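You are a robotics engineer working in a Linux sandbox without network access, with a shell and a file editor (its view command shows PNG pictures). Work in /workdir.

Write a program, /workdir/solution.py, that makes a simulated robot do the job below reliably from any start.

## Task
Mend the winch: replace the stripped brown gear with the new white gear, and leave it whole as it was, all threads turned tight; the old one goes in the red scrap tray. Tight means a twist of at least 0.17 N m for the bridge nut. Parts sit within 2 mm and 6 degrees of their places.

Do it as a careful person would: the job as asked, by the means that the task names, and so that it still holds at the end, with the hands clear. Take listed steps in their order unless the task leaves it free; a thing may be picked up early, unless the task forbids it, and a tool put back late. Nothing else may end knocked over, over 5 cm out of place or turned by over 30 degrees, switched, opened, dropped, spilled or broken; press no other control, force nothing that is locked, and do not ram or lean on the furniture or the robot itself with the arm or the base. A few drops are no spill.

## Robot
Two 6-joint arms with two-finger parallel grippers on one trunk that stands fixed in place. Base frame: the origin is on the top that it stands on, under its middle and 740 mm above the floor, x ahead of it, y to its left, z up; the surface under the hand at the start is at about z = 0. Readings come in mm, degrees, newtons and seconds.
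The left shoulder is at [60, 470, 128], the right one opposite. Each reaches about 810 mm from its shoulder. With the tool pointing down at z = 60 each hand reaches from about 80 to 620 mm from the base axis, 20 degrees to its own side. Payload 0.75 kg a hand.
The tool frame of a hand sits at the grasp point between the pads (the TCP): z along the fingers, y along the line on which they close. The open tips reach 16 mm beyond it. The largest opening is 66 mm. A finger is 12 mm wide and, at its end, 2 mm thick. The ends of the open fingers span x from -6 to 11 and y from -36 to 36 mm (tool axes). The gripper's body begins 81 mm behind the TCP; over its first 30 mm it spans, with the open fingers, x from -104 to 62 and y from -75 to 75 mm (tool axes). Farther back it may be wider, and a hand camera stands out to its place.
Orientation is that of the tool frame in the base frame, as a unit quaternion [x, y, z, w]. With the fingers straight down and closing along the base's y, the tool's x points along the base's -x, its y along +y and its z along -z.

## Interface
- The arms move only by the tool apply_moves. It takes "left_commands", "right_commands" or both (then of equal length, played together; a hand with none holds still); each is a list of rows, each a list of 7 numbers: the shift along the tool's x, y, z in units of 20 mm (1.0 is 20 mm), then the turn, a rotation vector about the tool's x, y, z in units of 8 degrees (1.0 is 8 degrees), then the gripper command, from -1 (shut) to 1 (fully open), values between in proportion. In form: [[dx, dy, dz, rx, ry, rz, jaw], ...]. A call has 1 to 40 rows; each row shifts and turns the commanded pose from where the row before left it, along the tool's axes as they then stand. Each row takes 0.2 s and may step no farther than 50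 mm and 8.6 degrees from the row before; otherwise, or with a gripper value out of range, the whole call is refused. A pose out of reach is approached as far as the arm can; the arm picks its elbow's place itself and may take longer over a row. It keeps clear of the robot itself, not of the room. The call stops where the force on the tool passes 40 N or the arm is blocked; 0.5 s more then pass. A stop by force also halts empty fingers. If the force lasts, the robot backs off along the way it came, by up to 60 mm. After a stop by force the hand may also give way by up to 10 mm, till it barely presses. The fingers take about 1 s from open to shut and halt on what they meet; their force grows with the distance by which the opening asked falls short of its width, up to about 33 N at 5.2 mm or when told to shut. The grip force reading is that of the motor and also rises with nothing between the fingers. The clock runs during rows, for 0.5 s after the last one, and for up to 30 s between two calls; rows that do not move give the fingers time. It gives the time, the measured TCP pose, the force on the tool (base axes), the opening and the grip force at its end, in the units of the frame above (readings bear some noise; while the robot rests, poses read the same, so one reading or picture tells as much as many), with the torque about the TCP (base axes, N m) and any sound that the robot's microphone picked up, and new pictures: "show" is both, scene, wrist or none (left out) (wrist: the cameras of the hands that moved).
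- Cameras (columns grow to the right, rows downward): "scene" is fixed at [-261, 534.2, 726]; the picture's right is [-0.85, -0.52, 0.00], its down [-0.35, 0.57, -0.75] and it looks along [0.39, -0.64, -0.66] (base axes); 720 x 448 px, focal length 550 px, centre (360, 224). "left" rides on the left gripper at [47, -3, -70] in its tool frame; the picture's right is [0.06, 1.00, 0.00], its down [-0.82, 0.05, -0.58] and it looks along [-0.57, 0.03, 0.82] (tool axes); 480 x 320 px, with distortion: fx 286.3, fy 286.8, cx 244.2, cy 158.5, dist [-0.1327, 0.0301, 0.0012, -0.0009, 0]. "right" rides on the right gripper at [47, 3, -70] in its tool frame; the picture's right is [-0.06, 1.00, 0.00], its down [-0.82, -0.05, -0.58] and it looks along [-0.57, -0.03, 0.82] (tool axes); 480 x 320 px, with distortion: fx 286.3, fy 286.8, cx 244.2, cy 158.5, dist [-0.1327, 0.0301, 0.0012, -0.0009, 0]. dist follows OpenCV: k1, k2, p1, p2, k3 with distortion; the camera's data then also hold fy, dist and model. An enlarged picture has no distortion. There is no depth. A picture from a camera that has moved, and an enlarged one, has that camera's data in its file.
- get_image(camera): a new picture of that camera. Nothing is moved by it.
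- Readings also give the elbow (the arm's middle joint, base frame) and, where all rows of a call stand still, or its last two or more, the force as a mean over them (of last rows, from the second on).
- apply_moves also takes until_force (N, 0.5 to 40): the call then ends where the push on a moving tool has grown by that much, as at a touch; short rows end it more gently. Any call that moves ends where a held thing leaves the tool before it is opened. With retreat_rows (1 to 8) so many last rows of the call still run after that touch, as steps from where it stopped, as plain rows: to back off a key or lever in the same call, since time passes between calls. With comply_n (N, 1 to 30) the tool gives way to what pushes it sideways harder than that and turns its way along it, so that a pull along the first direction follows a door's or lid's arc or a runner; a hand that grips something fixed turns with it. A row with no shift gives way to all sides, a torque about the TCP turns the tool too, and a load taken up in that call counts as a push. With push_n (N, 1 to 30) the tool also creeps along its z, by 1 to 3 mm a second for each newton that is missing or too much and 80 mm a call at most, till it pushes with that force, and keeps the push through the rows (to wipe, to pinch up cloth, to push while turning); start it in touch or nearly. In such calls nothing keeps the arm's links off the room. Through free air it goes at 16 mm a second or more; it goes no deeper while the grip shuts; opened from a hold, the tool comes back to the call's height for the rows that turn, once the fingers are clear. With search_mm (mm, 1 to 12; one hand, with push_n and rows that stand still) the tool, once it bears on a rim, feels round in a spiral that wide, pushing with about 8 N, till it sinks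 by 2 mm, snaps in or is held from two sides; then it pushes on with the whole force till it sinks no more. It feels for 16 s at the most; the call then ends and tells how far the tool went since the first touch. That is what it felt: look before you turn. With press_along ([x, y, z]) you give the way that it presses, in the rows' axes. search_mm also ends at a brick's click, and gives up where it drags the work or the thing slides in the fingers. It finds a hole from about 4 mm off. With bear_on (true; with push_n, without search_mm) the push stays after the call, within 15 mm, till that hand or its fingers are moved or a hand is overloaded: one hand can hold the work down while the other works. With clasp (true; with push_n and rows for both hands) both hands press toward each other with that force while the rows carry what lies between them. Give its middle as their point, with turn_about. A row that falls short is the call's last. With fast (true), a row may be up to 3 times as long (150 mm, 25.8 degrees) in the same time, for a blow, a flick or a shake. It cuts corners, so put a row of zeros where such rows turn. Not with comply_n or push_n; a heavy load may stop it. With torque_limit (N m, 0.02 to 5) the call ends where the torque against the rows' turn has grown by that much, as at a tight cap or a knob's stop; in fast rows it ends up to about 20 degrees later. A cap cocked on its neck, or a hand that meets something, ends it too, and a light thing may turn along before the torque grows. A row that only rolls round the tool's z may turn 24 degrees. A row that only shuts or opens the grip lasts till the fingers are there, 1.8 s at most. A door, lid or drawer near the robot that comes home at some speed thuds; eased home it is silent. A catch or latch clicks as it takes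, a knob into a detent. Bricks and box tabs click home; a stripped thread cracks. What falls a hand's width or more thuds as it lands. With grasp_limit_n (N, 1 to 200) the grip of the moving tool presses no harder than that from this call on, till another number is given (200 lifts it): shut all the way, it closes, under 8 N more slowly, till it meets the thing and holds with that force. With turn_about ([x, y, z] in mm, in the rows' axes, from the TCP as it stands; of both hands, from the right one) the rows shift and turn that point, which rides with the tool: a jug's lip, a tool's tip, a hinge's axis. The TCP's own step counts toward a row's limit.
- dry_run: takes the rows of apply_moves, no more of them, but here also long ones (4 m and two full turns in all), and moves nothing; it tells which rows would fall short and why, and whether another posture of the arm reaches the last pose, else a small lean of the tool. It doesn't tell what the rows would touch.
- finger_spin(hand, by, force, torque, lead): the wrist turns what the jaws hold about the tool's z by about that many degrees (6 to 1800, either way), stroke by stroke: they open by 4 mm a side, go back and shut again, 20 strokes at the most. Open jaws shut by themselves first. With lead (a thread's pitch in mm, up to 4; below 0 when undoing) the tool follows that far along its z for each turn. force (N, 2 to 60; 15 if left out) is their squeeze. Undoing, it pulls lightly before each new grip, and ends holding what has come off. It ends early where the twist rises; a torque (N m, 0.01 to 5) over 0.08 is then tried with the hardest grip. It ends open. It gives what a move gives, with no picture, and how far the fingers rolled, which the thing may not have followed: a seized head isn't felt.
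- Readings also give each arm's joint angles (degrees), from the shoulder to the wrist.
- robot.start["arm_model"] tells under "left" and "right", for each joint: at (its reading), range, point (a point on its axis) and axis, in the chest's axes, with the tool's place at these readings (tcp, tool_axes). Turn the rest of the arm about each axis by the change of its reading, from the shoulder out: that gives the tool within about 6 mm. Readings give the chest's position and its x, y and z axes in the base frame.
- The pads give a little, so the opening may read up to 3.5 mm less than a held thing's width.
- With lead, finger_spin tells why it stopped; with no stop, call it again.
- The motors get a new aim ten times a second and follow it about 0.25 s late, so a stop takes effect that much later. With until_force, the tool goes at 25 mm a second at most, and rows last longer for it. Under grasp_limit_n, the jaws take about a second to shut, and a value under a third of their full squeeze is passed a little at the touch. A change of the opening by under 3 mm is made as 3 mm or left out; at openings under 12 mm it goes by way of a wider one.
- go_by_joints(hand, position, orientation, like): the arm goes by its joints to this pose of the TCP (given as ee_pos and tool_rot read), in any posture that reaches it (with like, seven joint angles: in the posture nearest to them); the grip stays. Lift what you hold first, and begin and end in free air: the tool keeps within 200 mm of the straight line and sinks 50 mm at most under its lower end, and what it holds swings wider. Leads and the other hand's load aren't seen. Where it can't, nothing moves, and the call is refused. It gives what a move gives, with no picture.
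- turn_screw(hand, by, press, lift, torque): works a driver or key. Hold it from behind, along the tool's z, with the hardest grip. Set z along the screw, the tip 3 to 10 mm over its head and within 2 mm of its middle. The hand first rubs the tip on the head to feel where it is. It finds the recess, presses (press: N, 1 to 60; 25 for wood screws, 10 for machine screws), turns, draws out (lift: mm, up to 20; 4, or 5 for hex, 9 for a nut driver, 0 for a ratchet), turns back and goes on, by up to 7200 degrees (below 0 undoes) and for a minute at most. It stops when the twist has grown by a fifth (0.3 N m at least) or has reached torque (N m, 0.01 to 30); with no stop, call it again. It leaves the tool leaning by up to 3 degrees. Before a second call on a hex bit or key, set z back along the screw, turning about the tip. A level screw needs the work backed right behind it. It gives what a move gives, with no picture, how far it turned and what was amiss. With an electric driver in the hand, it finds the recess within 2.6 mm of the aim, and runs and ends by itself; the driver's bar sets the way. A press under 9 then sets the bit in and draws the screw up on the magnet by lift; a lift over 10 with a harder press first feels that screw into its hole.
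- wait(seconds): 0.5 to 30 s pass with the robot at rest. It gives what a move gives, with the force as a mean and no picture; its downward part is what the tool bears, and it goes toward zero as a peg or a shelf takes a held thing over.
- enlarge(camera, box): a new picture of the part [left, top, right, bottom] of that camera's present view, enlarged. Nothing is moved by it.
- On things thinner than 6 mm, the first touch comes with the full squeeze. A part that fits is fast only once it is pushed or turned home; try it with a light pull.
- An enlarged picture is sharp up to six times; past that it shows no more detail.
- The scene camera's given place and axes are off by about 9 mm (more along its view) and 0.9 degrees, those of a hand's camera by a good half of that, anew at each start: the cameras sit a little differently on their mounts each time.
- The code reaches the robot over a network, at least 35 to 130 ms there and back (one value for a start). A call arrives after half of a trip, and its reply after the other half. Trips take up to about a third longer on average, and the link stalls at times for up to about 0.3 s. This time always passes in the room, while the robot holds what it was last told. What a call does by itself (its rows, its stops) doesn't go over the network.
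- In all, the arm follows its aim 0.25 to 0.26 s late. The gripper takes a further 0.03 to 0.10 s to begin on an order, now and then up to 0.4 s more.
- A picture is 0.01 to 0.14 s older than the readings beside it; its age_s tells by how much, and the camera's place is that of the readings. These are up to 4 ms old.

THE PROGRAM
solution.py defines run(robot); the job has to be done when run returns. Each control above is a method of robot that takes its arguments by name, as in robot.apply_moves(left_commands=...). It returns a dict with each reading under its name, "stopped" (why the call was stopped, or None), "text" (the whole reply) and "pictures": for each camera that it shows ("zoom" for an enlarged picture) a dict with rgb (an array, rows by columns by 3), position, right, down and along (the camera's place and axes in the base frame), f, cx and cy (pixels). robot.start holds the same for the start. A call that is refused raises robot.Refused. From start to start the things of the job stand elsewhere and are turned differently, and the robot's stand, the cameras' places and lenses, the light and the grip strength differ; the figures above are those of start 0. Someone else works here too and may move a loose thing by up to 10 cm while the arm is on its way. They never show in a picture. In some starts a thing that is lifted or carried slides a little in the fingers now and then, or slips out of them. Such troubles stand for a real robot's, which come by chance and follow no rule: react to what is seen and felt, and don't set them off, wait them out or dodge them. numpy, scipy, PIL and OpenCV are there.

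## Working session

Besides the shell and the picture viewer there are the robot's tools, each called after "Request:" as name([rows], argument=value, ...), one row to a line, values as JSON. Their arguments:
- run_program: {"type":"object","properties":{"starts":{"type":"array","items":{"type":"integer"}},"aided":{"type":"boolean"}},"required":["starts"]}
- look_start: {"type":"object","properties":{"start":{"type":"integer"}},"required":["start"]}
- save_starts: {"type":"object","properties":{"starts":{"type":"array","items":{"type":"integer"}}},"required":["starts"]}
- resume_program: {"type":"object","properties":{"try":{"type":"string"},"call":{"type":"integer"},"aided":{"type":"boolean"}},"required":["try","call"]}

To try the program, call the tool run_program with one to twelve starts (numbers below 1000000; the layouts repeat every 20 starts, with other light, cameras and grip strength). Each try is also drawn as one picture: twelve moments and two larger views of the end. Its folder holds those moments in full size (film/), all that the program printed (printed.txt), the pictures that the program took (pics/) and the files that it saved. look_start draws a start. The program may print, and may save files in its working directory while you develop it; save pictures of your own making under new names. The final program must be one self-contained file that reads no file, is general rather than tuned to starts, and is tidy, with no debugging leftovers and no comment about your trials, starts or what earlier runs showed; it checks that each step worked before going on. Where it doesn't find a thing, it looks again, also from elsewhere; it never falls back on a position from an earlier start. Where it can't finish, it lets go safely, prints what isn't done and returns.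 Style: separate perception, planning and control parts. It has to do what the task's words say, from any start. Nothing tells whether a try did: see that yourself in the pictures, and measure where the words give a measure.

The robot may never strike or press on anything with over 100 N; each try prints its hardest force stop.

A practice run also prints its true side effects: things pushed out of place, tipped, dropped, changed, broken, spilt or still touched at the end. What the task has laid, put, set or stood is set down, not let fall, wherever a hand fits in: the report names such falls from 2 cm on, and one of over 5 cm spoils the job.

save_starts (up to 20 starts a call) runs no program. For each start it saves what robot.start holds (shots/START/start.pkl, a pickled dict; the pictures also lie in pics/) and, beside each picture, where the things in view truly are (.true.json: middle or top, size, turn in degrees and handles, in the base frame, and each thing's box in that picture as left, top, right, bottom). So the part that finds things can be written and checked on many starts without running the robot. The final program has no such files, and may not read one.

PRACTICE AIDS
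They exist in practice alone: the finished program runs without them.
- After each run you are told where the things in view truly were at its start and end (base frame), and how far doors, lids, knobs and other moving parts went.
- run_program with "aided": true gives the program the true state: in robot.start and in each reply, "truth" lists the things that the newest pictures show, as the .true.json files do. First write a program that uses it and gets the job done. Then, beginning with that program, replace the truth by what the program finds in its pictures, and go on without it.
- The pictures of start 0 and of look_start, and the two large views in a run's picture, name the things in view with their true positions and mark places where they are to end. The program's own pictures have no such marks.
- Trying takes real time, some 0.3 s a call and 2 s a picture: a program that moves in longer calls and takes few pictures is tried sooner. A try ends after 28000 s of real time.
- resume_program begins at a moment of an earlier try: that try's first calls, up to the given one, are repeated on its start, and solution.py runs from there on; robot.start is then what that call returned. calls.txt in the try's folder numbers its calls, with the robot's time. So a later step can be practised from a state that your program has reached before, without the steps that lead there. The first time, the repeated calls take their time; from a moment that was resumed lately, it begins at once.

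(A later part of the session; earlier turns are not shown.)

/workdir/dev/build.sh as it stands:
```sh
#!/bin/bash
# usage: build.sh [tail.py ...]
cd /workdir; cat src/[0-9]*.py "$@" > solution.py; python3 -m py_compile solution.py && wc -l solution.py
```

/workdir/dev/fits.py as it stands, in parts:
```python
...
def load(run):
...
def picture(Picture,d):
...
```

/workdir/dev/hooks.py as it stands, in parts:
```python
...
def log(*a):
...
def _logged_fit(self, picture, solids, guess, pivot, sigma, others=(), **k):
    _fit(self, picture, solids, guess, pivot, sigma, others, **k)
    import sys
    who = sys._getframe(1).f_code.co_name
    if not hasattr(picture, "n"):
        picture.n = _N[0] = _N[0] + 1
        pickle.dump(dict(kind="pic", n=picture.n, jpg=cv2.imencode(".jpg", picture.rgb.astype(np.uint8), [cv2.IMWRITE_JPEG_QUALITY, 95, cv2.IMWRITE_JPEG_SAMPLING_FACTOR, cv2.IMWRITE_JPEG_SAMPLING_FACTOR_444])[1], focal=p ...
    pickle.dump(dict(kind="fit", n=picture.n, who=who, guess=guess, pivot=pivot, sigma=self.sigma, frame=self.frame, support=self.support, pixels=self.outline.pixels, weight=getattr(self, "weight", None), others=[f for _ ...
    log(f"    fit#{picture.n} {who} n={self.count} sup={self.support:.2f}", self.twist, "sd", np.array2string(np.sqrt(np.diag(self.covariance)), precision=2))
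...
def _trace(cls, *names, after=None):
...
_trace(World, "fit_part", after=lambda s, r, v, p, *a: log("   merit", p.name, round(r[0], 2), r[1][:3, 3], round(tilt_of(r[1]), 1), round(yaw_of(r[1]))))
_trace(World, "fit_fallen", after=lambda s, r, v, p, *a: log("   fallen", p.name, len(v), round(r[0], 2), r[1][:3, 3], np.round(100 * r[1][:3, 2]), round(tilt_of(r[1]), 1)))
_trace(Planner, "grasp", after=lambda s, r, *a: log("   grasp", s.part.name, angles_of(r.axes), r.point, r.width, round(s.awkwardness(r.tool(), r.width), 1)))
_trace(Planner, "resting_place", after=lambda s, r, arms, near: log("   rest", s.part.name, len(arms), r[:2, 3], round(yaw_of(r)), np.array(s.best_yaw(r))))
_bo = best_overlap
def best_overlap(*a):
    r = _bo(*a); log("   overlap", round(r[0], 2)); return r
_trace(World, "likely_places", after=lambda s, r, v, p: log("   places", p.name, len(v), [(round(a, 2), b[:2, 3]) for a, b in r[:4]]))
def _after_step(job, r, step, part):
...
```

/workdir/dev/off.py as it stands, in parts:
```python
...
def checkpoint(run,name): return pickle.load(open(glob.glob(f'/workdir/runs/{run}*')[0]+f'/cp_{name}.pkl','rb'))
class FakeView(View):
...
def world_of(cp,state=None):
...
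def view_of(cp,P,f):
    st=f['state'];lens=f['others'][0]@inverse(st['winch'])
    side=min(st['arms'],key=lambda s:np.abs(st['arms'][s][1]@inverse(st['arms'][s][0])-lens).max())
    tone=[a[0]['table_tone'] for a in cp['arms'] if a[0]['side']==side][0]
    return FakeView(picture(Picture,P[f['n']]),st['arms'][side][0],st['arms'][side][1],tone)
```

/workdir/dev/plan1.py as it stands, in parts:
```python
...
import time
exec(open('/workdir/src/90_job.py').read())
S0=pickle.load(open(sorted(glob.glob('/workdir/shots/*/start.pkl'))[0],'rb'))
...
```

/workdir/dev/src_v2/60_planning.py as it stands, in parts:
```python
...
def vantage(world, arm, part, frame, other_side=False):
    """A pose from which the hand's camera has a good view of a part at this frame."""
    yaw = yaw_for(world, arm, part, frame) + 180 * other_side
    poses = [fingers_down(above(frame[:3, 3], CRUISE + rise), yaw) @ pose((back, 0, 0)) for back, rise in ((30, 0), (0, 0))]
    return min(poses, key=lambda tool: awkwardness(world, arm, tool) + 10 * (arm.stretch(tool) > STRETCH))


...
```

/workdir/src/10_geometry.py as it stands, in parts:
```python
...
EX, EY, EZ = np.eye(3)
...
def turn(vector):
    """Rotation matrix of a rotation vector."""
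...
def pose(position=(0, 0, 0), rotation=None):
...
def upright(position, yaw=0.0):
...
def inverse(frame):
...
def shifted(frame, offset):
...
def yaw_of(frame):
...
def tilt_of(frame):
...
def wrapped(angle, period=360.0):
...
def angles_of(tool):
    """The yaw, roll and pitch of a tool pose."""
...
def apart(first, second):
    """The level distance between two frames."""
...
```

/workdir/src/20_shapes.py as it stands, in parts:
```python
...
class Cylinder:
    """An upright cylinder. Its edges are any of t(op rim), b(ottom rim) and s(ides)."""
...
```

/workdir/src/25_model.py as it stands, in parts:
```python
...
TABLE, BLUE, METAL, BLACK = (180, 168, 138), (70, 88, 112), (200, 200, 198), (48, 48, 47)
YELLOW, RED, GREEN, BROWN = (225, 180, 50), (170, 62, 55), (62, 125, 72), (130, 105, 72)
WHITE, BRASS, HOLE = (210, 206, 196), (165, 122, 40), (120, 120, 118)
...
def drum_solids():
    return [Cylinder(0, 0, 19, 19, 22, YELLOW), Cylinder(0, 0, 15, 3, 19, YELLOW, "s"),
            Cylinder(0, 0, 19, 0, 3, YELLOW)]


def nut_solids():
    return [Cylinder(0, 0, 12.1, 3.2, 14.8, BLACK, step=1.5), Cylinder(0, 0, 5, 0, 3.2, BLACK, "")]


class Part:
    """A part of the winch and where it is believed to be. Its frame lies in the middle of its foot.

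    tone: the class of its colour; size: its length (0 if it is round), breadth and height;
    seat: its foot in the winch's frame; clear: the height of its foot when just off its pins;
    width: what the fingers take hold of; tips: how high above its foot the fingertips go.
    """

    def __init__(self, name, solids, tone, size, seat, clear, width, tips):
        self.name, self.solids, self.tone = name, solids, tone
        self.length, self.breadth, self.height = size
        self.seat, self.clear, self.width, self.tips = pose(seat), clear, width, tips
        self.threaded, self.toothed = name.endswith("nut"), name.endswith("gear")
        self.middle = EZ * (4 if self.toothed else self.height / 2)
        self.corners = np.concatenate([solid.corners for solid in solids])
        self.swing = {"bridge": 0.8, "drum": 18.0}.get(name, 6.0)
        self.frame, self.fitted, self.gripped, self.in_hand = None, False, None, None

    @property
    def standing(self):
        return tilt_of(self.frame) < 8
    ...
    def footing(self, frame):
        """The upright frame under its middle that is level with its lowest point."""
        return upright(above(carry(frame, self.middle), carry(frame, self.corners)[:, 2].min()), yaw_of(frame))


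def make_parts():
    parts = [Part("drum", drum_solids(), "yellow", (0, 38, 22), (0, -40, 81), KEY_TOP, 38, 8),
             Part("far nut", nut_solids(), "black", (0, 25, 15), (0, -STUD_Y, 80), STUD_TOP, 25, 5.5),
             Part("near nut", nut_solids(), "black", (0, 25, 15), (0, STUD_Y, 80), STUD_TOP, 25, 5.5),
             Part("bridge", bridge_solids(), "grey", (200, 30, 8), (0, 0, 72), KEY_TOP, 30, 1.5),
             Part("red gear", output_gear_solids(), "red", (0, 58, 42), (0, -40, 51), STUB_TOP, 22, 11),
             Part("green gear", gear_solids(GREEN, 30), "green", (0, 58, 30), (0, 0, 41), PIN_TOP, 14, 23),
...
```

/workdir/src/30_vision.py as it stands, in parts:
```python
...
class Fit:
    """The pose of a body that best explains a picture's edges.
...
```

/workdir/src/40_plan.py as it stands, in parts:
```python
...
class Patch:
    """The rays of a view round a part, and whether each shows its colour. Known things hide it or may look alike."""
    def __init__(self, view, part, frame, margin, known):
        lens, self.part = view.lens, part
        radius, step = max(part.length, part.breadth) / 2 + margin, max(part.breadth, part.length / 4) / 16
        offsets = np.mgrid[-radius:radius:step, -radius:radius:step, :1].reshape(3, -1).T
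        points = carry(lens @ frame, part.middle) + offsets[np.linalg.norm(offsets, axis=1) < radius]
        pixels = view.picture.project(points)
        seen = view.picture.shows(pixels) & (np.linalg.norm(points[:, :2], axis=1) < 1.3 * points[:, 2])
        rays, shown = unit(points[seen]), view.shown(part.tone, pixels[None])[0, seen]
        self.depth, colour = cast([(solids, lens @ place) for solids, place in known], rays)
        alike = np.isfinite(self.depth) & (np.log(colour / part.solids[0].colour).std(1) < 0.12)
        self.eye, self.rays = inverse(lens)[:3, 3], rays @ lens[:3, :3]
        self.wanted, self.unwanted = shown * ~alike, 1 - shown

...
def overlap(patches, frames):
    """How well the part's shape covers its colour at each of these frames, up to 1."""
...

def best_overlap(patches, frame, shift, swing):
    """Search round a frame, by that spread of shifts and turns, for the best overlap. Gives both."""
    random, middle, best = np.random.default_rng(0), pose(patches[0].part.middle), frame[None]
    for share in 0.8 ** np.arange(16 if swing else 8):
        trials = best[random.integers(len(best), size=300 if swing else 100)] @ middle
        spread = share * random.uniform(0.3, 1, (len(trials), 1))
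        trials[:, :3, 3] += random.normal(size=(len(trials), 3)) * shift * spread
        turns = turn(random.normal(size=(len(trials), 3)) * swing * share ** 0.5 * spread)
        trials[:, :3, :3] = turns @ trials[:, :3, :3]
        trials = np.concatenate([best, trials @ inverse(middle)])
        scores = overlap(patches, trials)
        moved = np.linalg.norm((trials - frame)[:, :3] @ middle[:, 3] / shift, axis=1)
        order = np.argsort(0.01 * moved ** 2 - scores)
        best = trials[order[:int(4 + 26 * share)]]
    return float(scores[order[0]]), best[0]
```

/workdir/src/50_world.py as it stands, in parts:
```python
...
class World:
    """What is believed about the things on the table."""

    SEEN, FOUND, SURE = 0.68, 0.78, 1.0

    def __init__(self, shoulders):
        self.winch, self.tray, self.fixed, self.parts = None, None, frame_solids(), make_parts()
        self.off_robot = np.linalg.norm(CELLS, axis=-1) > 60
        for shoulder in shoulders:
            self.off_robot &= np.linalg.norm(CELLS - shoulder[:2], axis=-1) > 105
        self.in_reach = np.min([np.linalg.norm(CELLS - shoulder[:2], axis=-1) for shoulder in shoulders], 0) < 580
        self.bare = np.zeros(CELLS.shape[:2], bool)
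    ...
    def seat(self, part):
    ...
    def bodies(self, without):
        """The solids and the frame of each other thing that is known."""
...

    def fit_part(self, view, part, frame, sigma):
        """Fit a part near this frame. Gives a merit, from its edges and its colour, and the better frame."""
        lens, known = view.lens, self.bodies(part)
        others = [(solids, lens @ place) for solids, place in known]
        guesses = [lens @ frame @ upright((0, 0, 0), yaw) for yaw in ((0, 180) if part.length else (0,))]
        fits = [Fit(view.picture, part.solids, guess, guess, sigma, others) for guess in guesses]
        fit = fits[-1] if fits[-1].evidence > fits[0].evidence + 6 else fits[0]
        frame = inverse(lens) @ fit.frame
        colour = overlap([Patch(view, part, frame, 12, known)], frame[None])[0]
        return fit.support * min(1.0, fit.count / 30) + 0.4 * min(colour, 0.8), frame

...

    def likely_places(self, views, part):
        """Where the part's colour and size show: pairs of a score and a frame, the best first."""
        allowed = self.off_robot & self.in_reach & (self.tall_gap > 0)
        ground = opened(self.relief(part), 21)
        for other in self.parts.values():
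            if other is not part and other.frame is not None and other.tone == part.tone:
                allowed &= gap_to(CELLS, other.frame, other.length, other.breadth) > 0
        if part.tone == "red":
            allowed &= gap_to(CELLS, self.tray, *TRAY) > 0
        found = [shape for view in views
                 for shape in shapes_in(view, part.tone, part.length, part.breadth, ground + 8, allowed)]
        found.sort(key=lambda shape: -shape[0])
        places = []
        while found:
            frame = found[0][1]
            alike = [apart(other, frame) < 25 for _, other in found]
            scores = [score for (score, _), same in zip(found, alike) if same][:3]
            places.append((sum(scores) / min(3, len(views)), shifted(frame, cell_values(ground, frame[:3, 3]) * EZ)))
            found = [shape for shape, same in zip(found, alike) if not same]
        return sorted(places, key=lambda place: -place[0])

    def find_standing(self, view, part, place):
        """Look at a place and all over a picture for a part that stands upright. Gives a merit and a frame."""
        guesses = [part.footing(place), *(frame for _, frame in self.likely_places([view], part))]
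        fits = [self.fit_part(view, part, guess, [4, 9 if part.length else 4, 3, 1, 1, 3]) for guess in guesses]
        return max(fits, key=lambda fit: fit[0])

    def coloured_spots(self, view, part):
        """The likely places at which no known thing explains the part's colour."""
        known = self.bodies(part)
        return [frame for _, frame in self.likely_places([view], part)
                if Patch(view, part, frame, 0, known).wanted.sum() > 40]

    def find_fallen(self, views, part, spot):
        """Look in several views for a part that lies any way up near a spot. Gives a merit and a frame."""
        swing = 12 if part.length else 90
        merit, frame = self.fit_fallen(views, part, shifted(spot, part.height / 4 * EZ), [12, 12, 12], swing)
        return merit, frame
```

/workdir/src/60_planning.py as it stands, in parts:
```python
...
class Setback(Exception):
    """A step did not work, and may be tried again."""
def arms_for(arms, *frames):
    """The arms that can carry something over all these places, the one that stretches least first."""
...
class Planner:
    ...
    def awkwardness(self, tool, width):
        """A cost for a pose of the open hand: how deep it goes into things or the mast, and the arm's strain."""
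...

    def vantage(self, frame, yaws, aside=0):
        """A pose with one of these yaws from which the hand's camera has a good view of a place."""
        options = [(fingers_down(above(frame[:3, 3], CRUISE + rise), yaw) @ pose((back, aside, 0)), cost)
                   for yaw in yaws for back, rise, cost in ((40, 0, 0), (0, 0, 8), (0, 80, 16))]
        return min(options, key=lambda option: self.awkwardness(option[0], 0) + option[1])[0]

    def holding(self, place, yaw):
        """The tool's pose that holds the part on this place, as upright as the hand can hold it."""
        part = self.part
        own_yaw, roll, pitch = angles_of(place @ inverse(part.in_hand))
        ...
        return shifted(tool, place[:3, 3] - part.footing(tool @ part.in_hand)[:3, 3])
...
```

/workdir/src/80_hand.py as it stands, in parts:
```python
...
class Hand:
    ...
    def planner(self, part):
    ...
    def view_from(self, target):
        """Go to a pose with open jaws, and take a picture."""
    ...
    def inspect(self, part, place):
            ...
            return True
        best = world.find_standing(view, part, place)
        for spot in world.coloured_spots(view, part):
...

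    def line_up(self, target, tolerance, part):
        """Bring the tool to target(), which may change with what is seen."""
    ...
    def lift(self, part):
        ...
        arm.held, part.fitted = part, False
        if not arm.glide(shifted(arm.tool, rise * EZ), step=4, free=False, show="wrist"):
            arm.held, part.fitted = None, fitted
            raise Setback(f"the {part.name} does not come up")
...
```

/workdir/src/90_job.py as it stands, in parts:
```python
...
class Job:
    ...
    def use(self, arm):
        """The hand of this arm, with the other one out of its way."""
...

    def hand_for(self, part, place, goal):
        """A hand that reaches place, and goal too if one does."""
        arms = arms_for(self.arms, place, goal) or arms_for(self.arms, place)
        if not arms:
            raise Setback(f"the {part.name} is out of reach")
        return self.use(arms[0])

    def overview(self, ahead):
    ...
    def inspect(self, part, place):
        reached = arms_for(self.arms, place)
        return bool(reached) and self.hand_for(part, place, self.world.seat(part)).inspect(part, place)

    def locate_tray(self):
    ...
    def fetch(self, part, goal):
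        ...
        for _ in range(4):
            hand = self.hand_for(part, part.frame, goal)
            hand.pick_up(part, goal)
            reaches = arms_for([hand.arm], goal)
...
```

```bash
cd /workdir; cp -r src dev/src_v3; python3 - <<'E'
import re
def sub(f,a,b):
    s=open(f).read();assert s.count(a)==1,(f,a,s.count(a));open(f,'w').write(s.replace(a,b))
m='src/25_model.py'
sub(m,'''            Cylinder(0, 0, 19, 0, 3, YELLOW)]''','''            Cylinder(0, 0, 19, 0, 3, YELLOW), Cylinder(0, 0, 6.4, -0.01, 1, BRASS, "b", 1.0)]''')
sub(m,'Cylinder(0, 0, 5, 0, 3.2, BLACK, "")]','Cylinder(0, 0, 6.7, 0, 3.2, BLACK, "b", 1.0)]')
sub(m,'''    width: what the fingers take hold of; tips: how high above its foot the fingertips go.
''','''    width: what the fingers take hold of; tips: how high above its foot the fingertips go;
    rests: the tilts at which it can lie still; twins: the turns after which it looks much the same.
''')
sub(m,'''        self.middle = EZ * (4 if self.toothed else self.height / 2)
        self.corners = np.concatenate([solid.corners for solid in solids])
''','''        self.threaded, self.toothed = name.endswith("nut"), name.endswith("gear")
        self.middle = solids[0].corners.mean(0) if self.threaded or self.toothed else EZ * self.height / 2
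        self.corners = np.concatenate([solid.corners for solid in solids])
        faces = ConvexHull(self.corners).equations
        self.rests = [0] if self.length else np.unique(np.rint(np.degrees(np.arccos(np.clip(-faces[:, 2], -1, 1)))))
        flip = pose(self.middle, turn(180 * (EZ if self.length else EX))) @ pose(-self.middle)
        self.twins = [np.eye(4)] if self.toothed else [np.eye(4), flip]
''')
sub(m,'''pose(seat), clear, width, tips
        self.threaded, self.toothed = name.endswith("nut"), name.endswith("gear")
''','''pose(seat), clear, width, tips
''')
sub(m,'''yaw_of(frame))


def make_parts''','''yaw_of(frame))

    def resting(self, place, tilt):
        """Its frame when it lies on a place with that tilt."""
        frame = pose(rotation=turn(tilt * EX))
        return place @ inverse(self.footing(frame)) @ frame


def make_parts''')
p='src/40_plan.py'
sub(p,'''        alike = np.isfinite(self.depth) & (np.log(colour / part.solids[0].colour).std(1) < 0.12)
''','''        ratio = np.log(colour / part.solids[0].colour)
        alike = np.isfinite(self.depth) & (ratio.std(1) < 0.12) & (np.abs(ratio.mean(1)) < 1)
''')
s=open(p).read();i=s.index('def best_overlap')
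open(p,'w').write(s[:i]+'''def best_overlap(patches, frame, sigma):
    """The frame with the best overlap round this one, for these spreads of shifts and turns."""
    random, middle, best = np.random.default_rng(0), pose(patches[0].part.middle), frame[None]
    shift, swing = np.array(sigma[:3]), np.array(sigma[3:])
    for share in 0.8 ** np.arange(8 + 3 * np.count_nonzero(swing)):
        trials = best[random.integers(len(best), size=100 + 60 * np.count_nonzero(swing))] @ middle
        spread = random.normal(size=(len(trials), 6)) * random.uniform(0.3, 1, (len(trials), 1)) * share
        trials[:, :3, 3] += spread[:, :3] * shift
        trials[:, :3, :3] = turn(spread[:, 3:] * swing * share ** 0.5) @ trials[:, :3, :3]
        trials = np.concatenate([best, trials @ inverse(middle)])
        moved = np.linalg.norm((trials - frame)[:, :3] @ middle[:, 3] / shift, axis=1)
        best = trials[np.argsort(0.01 * moved ** 2 - overlap(patches, trials))[:int(4 + 26 * share)]]
    return best[0]
''')
w='src/50_world.py'
s=open(w).read()
i=s.index('    def fit_part(');j=s.index('    def likely_places(');k=s.index('    def find_standing(')
s=s[:i]+'''    def fit_edges(self, view, part, frame, sigma):
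        lens = view.lens
        others = [(solids, lens @ place) for solids, place in self.bodies(part)]
        return Fit(view.picture, part.solids, lens @ frame, lens @ frame, sigma, others)

    def fit_part(self, view, part, frame, sigma):
        """Fit a part near this frame. Gives a merit, from its edges and its colour, and the better frame."""
        fit = self.fit_edges(view, part, frame, sigma)
        frame = inverse(view.lens) @ fit.frame
        colour = overlap([Patch(view, part, frame, 12, self.bodies(part))], frame[None])[0]
        return fit.support * min(1.0, fit.count / 30) + 0.4 * min(colour, 0.8), frame

    def way_round(self, views, part, frame):
        """The frame or its twin, whichever the edges speak for. A faint edge often goes unseen."""
        def evidence(twin):
            fits = [self.fit_edges(view, part, frame @ twin, [2, 2, 2, 1, 1, 1]) for view in views]
            return sum(fit.count * (fit.support - 0.25) for fit in fits)

        return frame @ max(part.twins, key=evidence)

    def height_on_pins(self, view, part):
        """How high a part is seen over its seat, or None if it is not seen there."""
        merit, frame = self.fit_part(view, part, shifted(self.seat(part), 3 * EZ), [0.6, 0.6, 4, 0.7, 0.7, 0.5])
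        return max(frame[2, 3] - part.seat[2, 3], 0) if merit > self.SEEN else None

    def sight_loose(self, view, part):
        """Correct the belief about a loose part. Tells whether it is seen near where it was."""
        before = part.frame
        merit, frame = self.fit_part(view, part, before, [3, 3, 2, 0.7, 0.7, 1.5 if part.standing else 3])
        if merit < self.SEEN and part.standing:
            merit, frame = self.find_standing(view, part, before)
            if merit < self.FOUND:
                return False
            frame = self.way_round([view], part, frame)
        if merit > self.SEEN:
            part.frame = frame
        return merit > self.SEEN and apart(before, frame) < 20

'''+s[j:k]+'''    def coloured_spots(self, view, part):
        """The likely places at which no known thing explains the part's colour."""
        known = self.bodies(part)
        return [frame for _, frame in self.likely_places([view], part)
                if Patch(view, part, frame, 0, known).wanted.sum() > 40]

    def find_standing(self, view, part, place):
        """Look at a place and all over a picture for a part that stands upright. Gives a merit and a frame."""
        guesses = [part.footing(place), *self.coloured_spots(view, part)]
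        fits = [self.fit_part(view, part, guess, [4, 9 if part.length else 4, 3, 1, 1, 3]) for guess in guesses]
        return max(fits, key=lambda fit: fit[0])

    def recognise(self, views, part, spot):
        """Find how a part lies near a spot: at rest on a level, or else propped up. Gives a merit and a frame."""
        patches = [Patch(view, part, spot, 30, self.bodies(part)) for view in views]
        swing, options = 12 if part.length else 90, []
        guesses = [(spot, 0.0), (best_overlap(patches, part.resting(spot, 0), [12, 12, 12] + [swing] * 3), 0.1)]
        guesses += [(best_overlap(patches, part.resting(spot, tilt), [12, 12, 3, 0, 0, 2 * swing]), 0.0)
                    for tilt in part.rests]
        for guess, doubt in guesses:
            fits = [self.fit_part(view, part, guess, [2.5, 2.5, 2, 1 + 20 * doubt, 1 + 20 * doubt, 3]) for view in views]
            options.append((np.mean([merit for merit, _ in fits]) - doubt, max(fits, key=lambda fit: fit[0])[1]))
        merit, frame = max(options, key=lambda option: option[0])
        return merit, self.way_round(views, part, frame)
'''
open(w,'w').write(s)
pl='src/60_planning.py'
sub(pl,'def vantage(self, frame, yaws, aside=0):','def vantage(self, frame, yaws):')
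sub(pl,'pose((back, aside, 0))','pose((back, 0, 0))')
sub(pl,'''    def holding(self, place, yaw):''','''    def vantages(self, frame):
        """Up to three poses from which the hand's camera sees a place from different sides."""
        yaws, tools = self.yaws(frame), []
        while len(yaws) and len(tools) < 3:
            tools.append(self.vantage(frame, yaws))
            yaws = yaws[np.abs(wrapped(yaws - angles_of(tools[-1])[0])) > 40]
        return [tool for tool in tools if self.awkwardness(tool, 0) < 30] or tools[:1]

    def holding(self, place, yaw):''')
h='src/80_hand.py'
s=open(h).read();i=s.index('        best = world.find_standing(view, part, place)');j=s.index('    def line_up(')
s=s[:i]+'''        merit, frame = world.find_standing(view, part, place)
        spots = world.coloured_spots(view, part)
        if merit > world.FOUND:
            spots = [frame, *(spot for spot in spots if apart(spot, frame) > 25)]
        for spot in spots:
            if arms_for([self.arm], spot):
                merit, frame = world.recognise([self.view_from(tool) for tool in planner.vantages(spot)], part, spot)
                if merit > world.FOUND:
                    part.frame = frame
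                    return True
        return False

'''+s[j:]
open(h,'w').write(s)
sub(h,'step=4, free=False, show="wrist"):\n            arm.held, part.fitted = None','step=4, until_force=22, free=False, show="wrist"):\n            arm.held, part.fitted = None')
sub(w,'SEEN, FOUND, SURE = 0.68, 0.78, 1.0','SEEN, FOUND = 0.68, 0.78')
E
cat > dev/rec1.py <<'E'
import sys,time;sys.path.insert(0,'/workdir/dev')
from off import *
def test(r,name,ns,cpn='survey'):
    run,P,F=load(r);cp=checkpoint(r,cpn);V=[]
    for n in ns:
        f=[f for f in F if f['n']==n and f['who'] in('fit_part','fit_edges')][0];V.append(view_of(cp,P,f))
    w=world_of(cp,f['state']);part=w.parts[name];part.fitted=False
    fp=w.fit_part
    def lf(v,p,fr,s):
        r=fp(v,p,fr,s)
        if len(sys.argv)>1:print('    ',round(r[0],2),r[1][:3,3],round(tilt_of(r[1])))
        return r
    w.fit_part=lf
    sp=w.coloured_spots(V[-1],part);t=time.time()
    m,fr=w.recognise(V,part,sp[0]);print(r,name,ns,[s[:3,3] for s in sp],round(m,2),fr[:3,3],fr[:3,2],round(tilt_of(fr)),round(time.time()-t,1))
    return w,part,fr,cp,P,F
if __name__=='__main__':
    print({n:p.rests for n,p in make_parts().items()})
    w,part,fr,cp,P,F=test('030_start123','far nut',(35,36,37))
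    part.frame=fr
    for n in (38,39,40,31,32,33):
        f=[f for f in F if f['n']==n and f['who']=='fit_part'][0];v=view_of(cp,P,f);part.frame=fr
        print(n,w.fit_part(v,part,fr,[3,3,2,.7,.7,3])[0],w.sight_loose(v,part),part.frame[:3,3])
E
python3 dev/rec1.py v
```

```text
{'drum': array([  0.,  90., 180.]), 'far nut': array([  0.,  31.,  90., 180.]), 'near nut': array([  0.,  31.,  90., 180.]), 'bridge': [0], 'red gear': array([  0.,  90., 120., 180.]), 'green gear': array([  0.,  90., 132., 180.]), 'brown gear': array([  0.,  90., 122., 180.]), 'white gear': array([  0.,  90., 122., 180.])}
     0.31 [186.5  -64.29   0.73] 0
     0.0 [178.24 -67.03  -0.42] 0
     0.99 [178.3  -66.59   1.22] 0
     0.11 [179.53 -74.42   5.05] 80
     0.0 [175.72 -72.06   5.64] 79
     1.21 [176.02 -73.04   8.34] 87
     0.3 [186.52 -63.44  -0.43] 0
     0.01 [178.93 -62.74  -0.7 ] 0
     1.0 [178.38 -66.27   0.36] 0
     0.32 [186.96 -58.96   4.09] 31
     0.0 [180.98 -59.56   3.1 ] 31
     0.91 [179.62 -61.77   3.2 ] 31
     0.24 [193.06 -57.9   14.26] 90
     0.0 [186.32 -59.22  11.48] 90
     0.7 [185.91 -60.39  10.36] 90
     0.32 [186.76 -60.03  15.61] 179
     0.0 [179.77 -64.05  14.01] 180
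     0.97 [178.65 -65.22  16.55] 179
030_start123 far nut (35, 36, 37) [array([179., -65.,   0.]), array([ 251. , -164. ,    1.8])] 0.44 [178.38 -66.27   0.36] [-0.  0.  1.] 0 8.3
     0.97 [178.44 -66.25   0.53] 1
     0.97 [178.42 -66.25   0.55] 1
38 0.9687463 True [178.42 -66.25   0.55]
     0.66 [181.82 -63.61  -0.03] 0
     0.65 [181.79 -63.61   0.1 ] 0
     0.66 [183.11 -63.67  -2.95] 0
     0.0 [ 311. -131.    0.] 0
     0.0 [ 269.   -113.     29.05] 0
     0.65 [183.41 -63.68  -3.49] 0
39 0.664994 False [178.38 -66.27   0.36]
     0.45 [177.53 -63.87  -1.31] 0
     0.46 [177.53 -63.88  -1.31] 0
     0.64 [182.91 -63.45  -3.2 ] 0
     0.59 [177.77  84.69  -2.26] 0
     0.68 [202.7  -65.44   2.15] 0
     0.0 [281.  64.  -0.] 0
40 0.45308995 False [178.38 -66.27   0.36]
     0.65 [181.36 -63.84   0.4 ] 0
     0.65 [181.37 -63.84   0.55] 0
     0.71 [181.67 -63.79  -0.73] 0
     0.7 [182.06 -63.76  -1.96] 0
     0.35 [499.25 224.35  -1.11] 0
31 0.65194255 False [178.38 -66.27   0.36]
     0.68 [180.6  -63.73  -2.16] 0
     0.68 [180.6  -63.72  -2.15] 0
     0.68 [180.94 -63.6   -3.57] 1
     0.68 [180.84 -63.62  -3.22] 1
     0.0 [ 344. -104.   -0.] 0
32 0.67610466 False [178.38 -66.27   0.36]
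     0.65 [180.91 -62.89  -0.07] 1
     0.64 [180.94 -62.87  -0.24] 1
     0.62 [181.03 -62.95  -1.05] 1
     0.55 [267.43  48.17  29.26] 0
     0.61 [180.99 -62.99  -1.05] 1
     0.47 [307.06 139.19  -0.75] 0
33 0.6465137 False [178.38 -66.27   0.36]
```

```bash
cd /workdir; python3 - <<'E'
s=open('dev/off.py').read()
s=s.replace("""    side=min(st['arms'],key=lambda s:np.abs(st['arms'][s][1]@inverse(st['arms'][s][0])-lens).max())""","""    side=min(st['arms'],key=lambda s:np.linalg.norm((inverse(st['arms'][s][1]@inverse(st['arms'][s][0]))-inverse(lens))[:3,3]))""")
s=s.replace("FakeView(picture(Picture,P[f['n']]),st['arms'][side][0],","FakeView(picture(Picture,P[f['n']]),inverse(lens)@st['arms'][side][1],")
open('dev/off.py','w').write(s)
E
python3 dev/rec1.py v
```

```text
{'drum': array([  0.,  90., 180.]), 'far nut': array([  0.,  31.,  90., 180.]), 'near nut': array([  0.,  31.,  90., 180.]), 'bridge': [0], 'red gear': array([  0.,  90., 120., 180.]), 'green gear': array([  0.,  90., 132., 180.]), 'brown gear': array([  0.,  90., 122., 180.]), 'white gear': array([  0.,  90., 122., 180.])}
     0.83 [179.09 -65.81   0.52] 0
     0.8 [177.75 -66.1   -0.01] 1
     0.99 [178.3  -66.59   1.22] 0
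     1.1 [175.86 -72.73   8.19] 88
     1.21 [176.36 -73.78   9.95] 88
     1.23 [176.16 -73.57   9.55] 88
     0.85 [179.14 -65.98   0.74] 0
     0.78 [177.78 -66.01   0.26] 1
     0.96 [178.31 -66.58   1.29] 0
     0.85 [178.91 -67.24   0.9 ] 31
     0.94 [179.26 -68.32   2.93] 31
     0.91 [179.34 -68.14   1.2 ] 31
     1.1 [181.82 -57.34  10.61] 89
     1.22 [181.94 -57.35  10.51] 89
     1.24 [181.82 -57.3   10.5 ] 90
     0.91 [177.9  -63.41  15.11] 179
     0.88 [181.39 -61.82  13.54] 179
     0.96 [178.64 -65.24  16.57] 179
030_start123 far nut (35, 36, 37) [array([179., -65.,   0.]), array([ 251. , -164. ,    1.8])] 1.19 [175.42 -74.12  10.62] [ 0.36  0.93 -0.01] 90 5.9
     1.18 [176.25 -73.42   8.94] 90
     1.18 [176.25 -73.42   8.94] 90
38 1.1776385 True [176.25 -73.42   8.94]
     0.84 [176.69 -74.59  10.73] 90
     0.84 [176.69 -74.59  10.73] 90
39 0.8410477 True [176.69 -74.59  10.73]
     0.88 [176.22 -74.64  11.47] 90
     0.88 [176.22 -74.64  11.47] 90
40 0.88429534 True [176.22 -74.64  11.47]
     0.98 [176.62 -74.74  10.8 ] 90
     0.98 [176.62 -74.74  10.8 ] 90
31 0.98215854 True [176.62 -74.74  10.8 ]
     0.98 [175.68 -74.64  11.84] 90
     0.98 [175.68 -74.64  11.84] 90
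32 0.98360485 True [175.68 -74.64  11.84]
     0.94 [175.69 -73.89  11.39] 90
     0.94 [175.69 -73.89  11.39] 90
33 0.9415633 True [175.69 -73.89  11.39]
```

```bash
cd /workdir; python3 - <<'E'
def sub(f,a,b):
    s=open(f).read();assert s.count(a)==1,(f,a,s.count(a));open(f,'w').write(s.replace(a,b))
w='src/50_world.py'
sub(w,'''    def fit_edges(self, view, part, frame, sigma):
        lens = view.lens
''','''    def fit_edges(self, view, part, frame, sigma=None):
        lens, sigma = view.lens, sigma or [3, 3, 2] + ([0.7, 0.7, 1.5] if tilt_of(frame) < 8 else [3, 3, 3])
''')
sub(w,'def fit_part(self, view, part, frame, sigma):','def fit_part(self, view, part, frame, sigma=None):')
sub(w,'frame @ twin, [2, 2, 2, 1, 1, 1])','frame @ twin)')
sub(w,'before, [3, 3, 2, 0.7, 0.7, 1.5 if part.standing else 3])','before)')
sub(w,'guess, [2.5, 2.5, 2, 1 + 20 * doubt, 1 + 20 * doubt, 3])','guess)')
j='src/90_job.py'
sub(j,'''    def hand_for(self, part, place, goal):
        """A hand that reaches place, and goal too if one does."""
        arms = arms_for(self.arms, place, goal) or arms_for(self.arms, place)
        if not arms:
            raise Setback(f"the {part.name} is out of reach")
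        return self.use(arms[0])
''','''    def hand_for(self, place, goal):
        """A hand that reaches place, and goal too if one does; or None."""
        arms = arms_for(self.arms, place, goal) or arms_for(self.arms, place)
        return self.use(arms[0]) if arms else None
''')
sub(j,'''        reached = arms_for(self.arms, place)
        return bool(reached) and self.hand_for(part, place, self.world.seat(part)).inspect(part, place)
''','''        hand = self.hand_for(place, self.world.seat(part))
        return hand is not None and hand.inspect(part, place)
''')
sub(j,'''            hand = self.hand_for(part, part.frame, goal)
''','''            hand = self.hand_for(part.frame, goal)
            if hand is None:
                raise Setback(f"the {part.name} is out of reach")
''')
h='dev/hooks.py'
sub(h,'''_trace(World, "fit_fallen", after=lambda s, r, v, p, *a: log("   fallen"''','''_trace(World, "recognise", after=lambda s, r, v, p, *a: log("   fallen"''')
sub(h,'''_bo = best_overlap
def best_overlap(*a):
    r = _bo(*a); log("   overlap", round(r[0], 2)); return r
''','')
sub(h,'''    who = sys._getframe(1).f_code.co_name
    if not''','''    who = sys._getframe(1).f_code.co_name
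    if who == "fit_edges": who = sys._getframe(2).f_code.co_name
    if not''')
E
sed -i 's/def lf(v,p,fr,s):/def lf(v,p,fr,s=None):/' dev/rec1.py; python3 dev/rec1.py; dev/build.sh dev/hooks.py
```

```text
{'drum': array([  0.,  90., 180.]), 'far nut': array([  0.,  31.,  90., 180.]), 'near nut': array([  0.,  31.,  90., 180.]), 'bridge': [0], 'red gear': array([  0.,  90., 120., 180.]), 'green gear': array([  0.,  90., 132., 180.]), 'brown gear': array([  0.,  90., 122., 180.]), 'white gear': array([  0.,  90., 122., 180.])}
030_start123 far nut (35, 36, 37) [array([179., -65.,   0.]), array([ 251. , -164. ,    1.8])] 1.2 [175.8  -74.08  10.31] [ 0.31  0.95 -0.01] 90 5.3
38 1.1995692 True [176.53 -73.85  10.02]
39 0.91578907 True [175.92 -74.62  13.15]
40 0.8750576 True [176.28 -74.74  11.89]
31 0.98175853 True [176.84 -74.8   11.57]
32 1.0691252 True [175.87 -74.78  12.39]
33 1.037493 True [175.55 -74.2   13.09]
2000 solution.py
```

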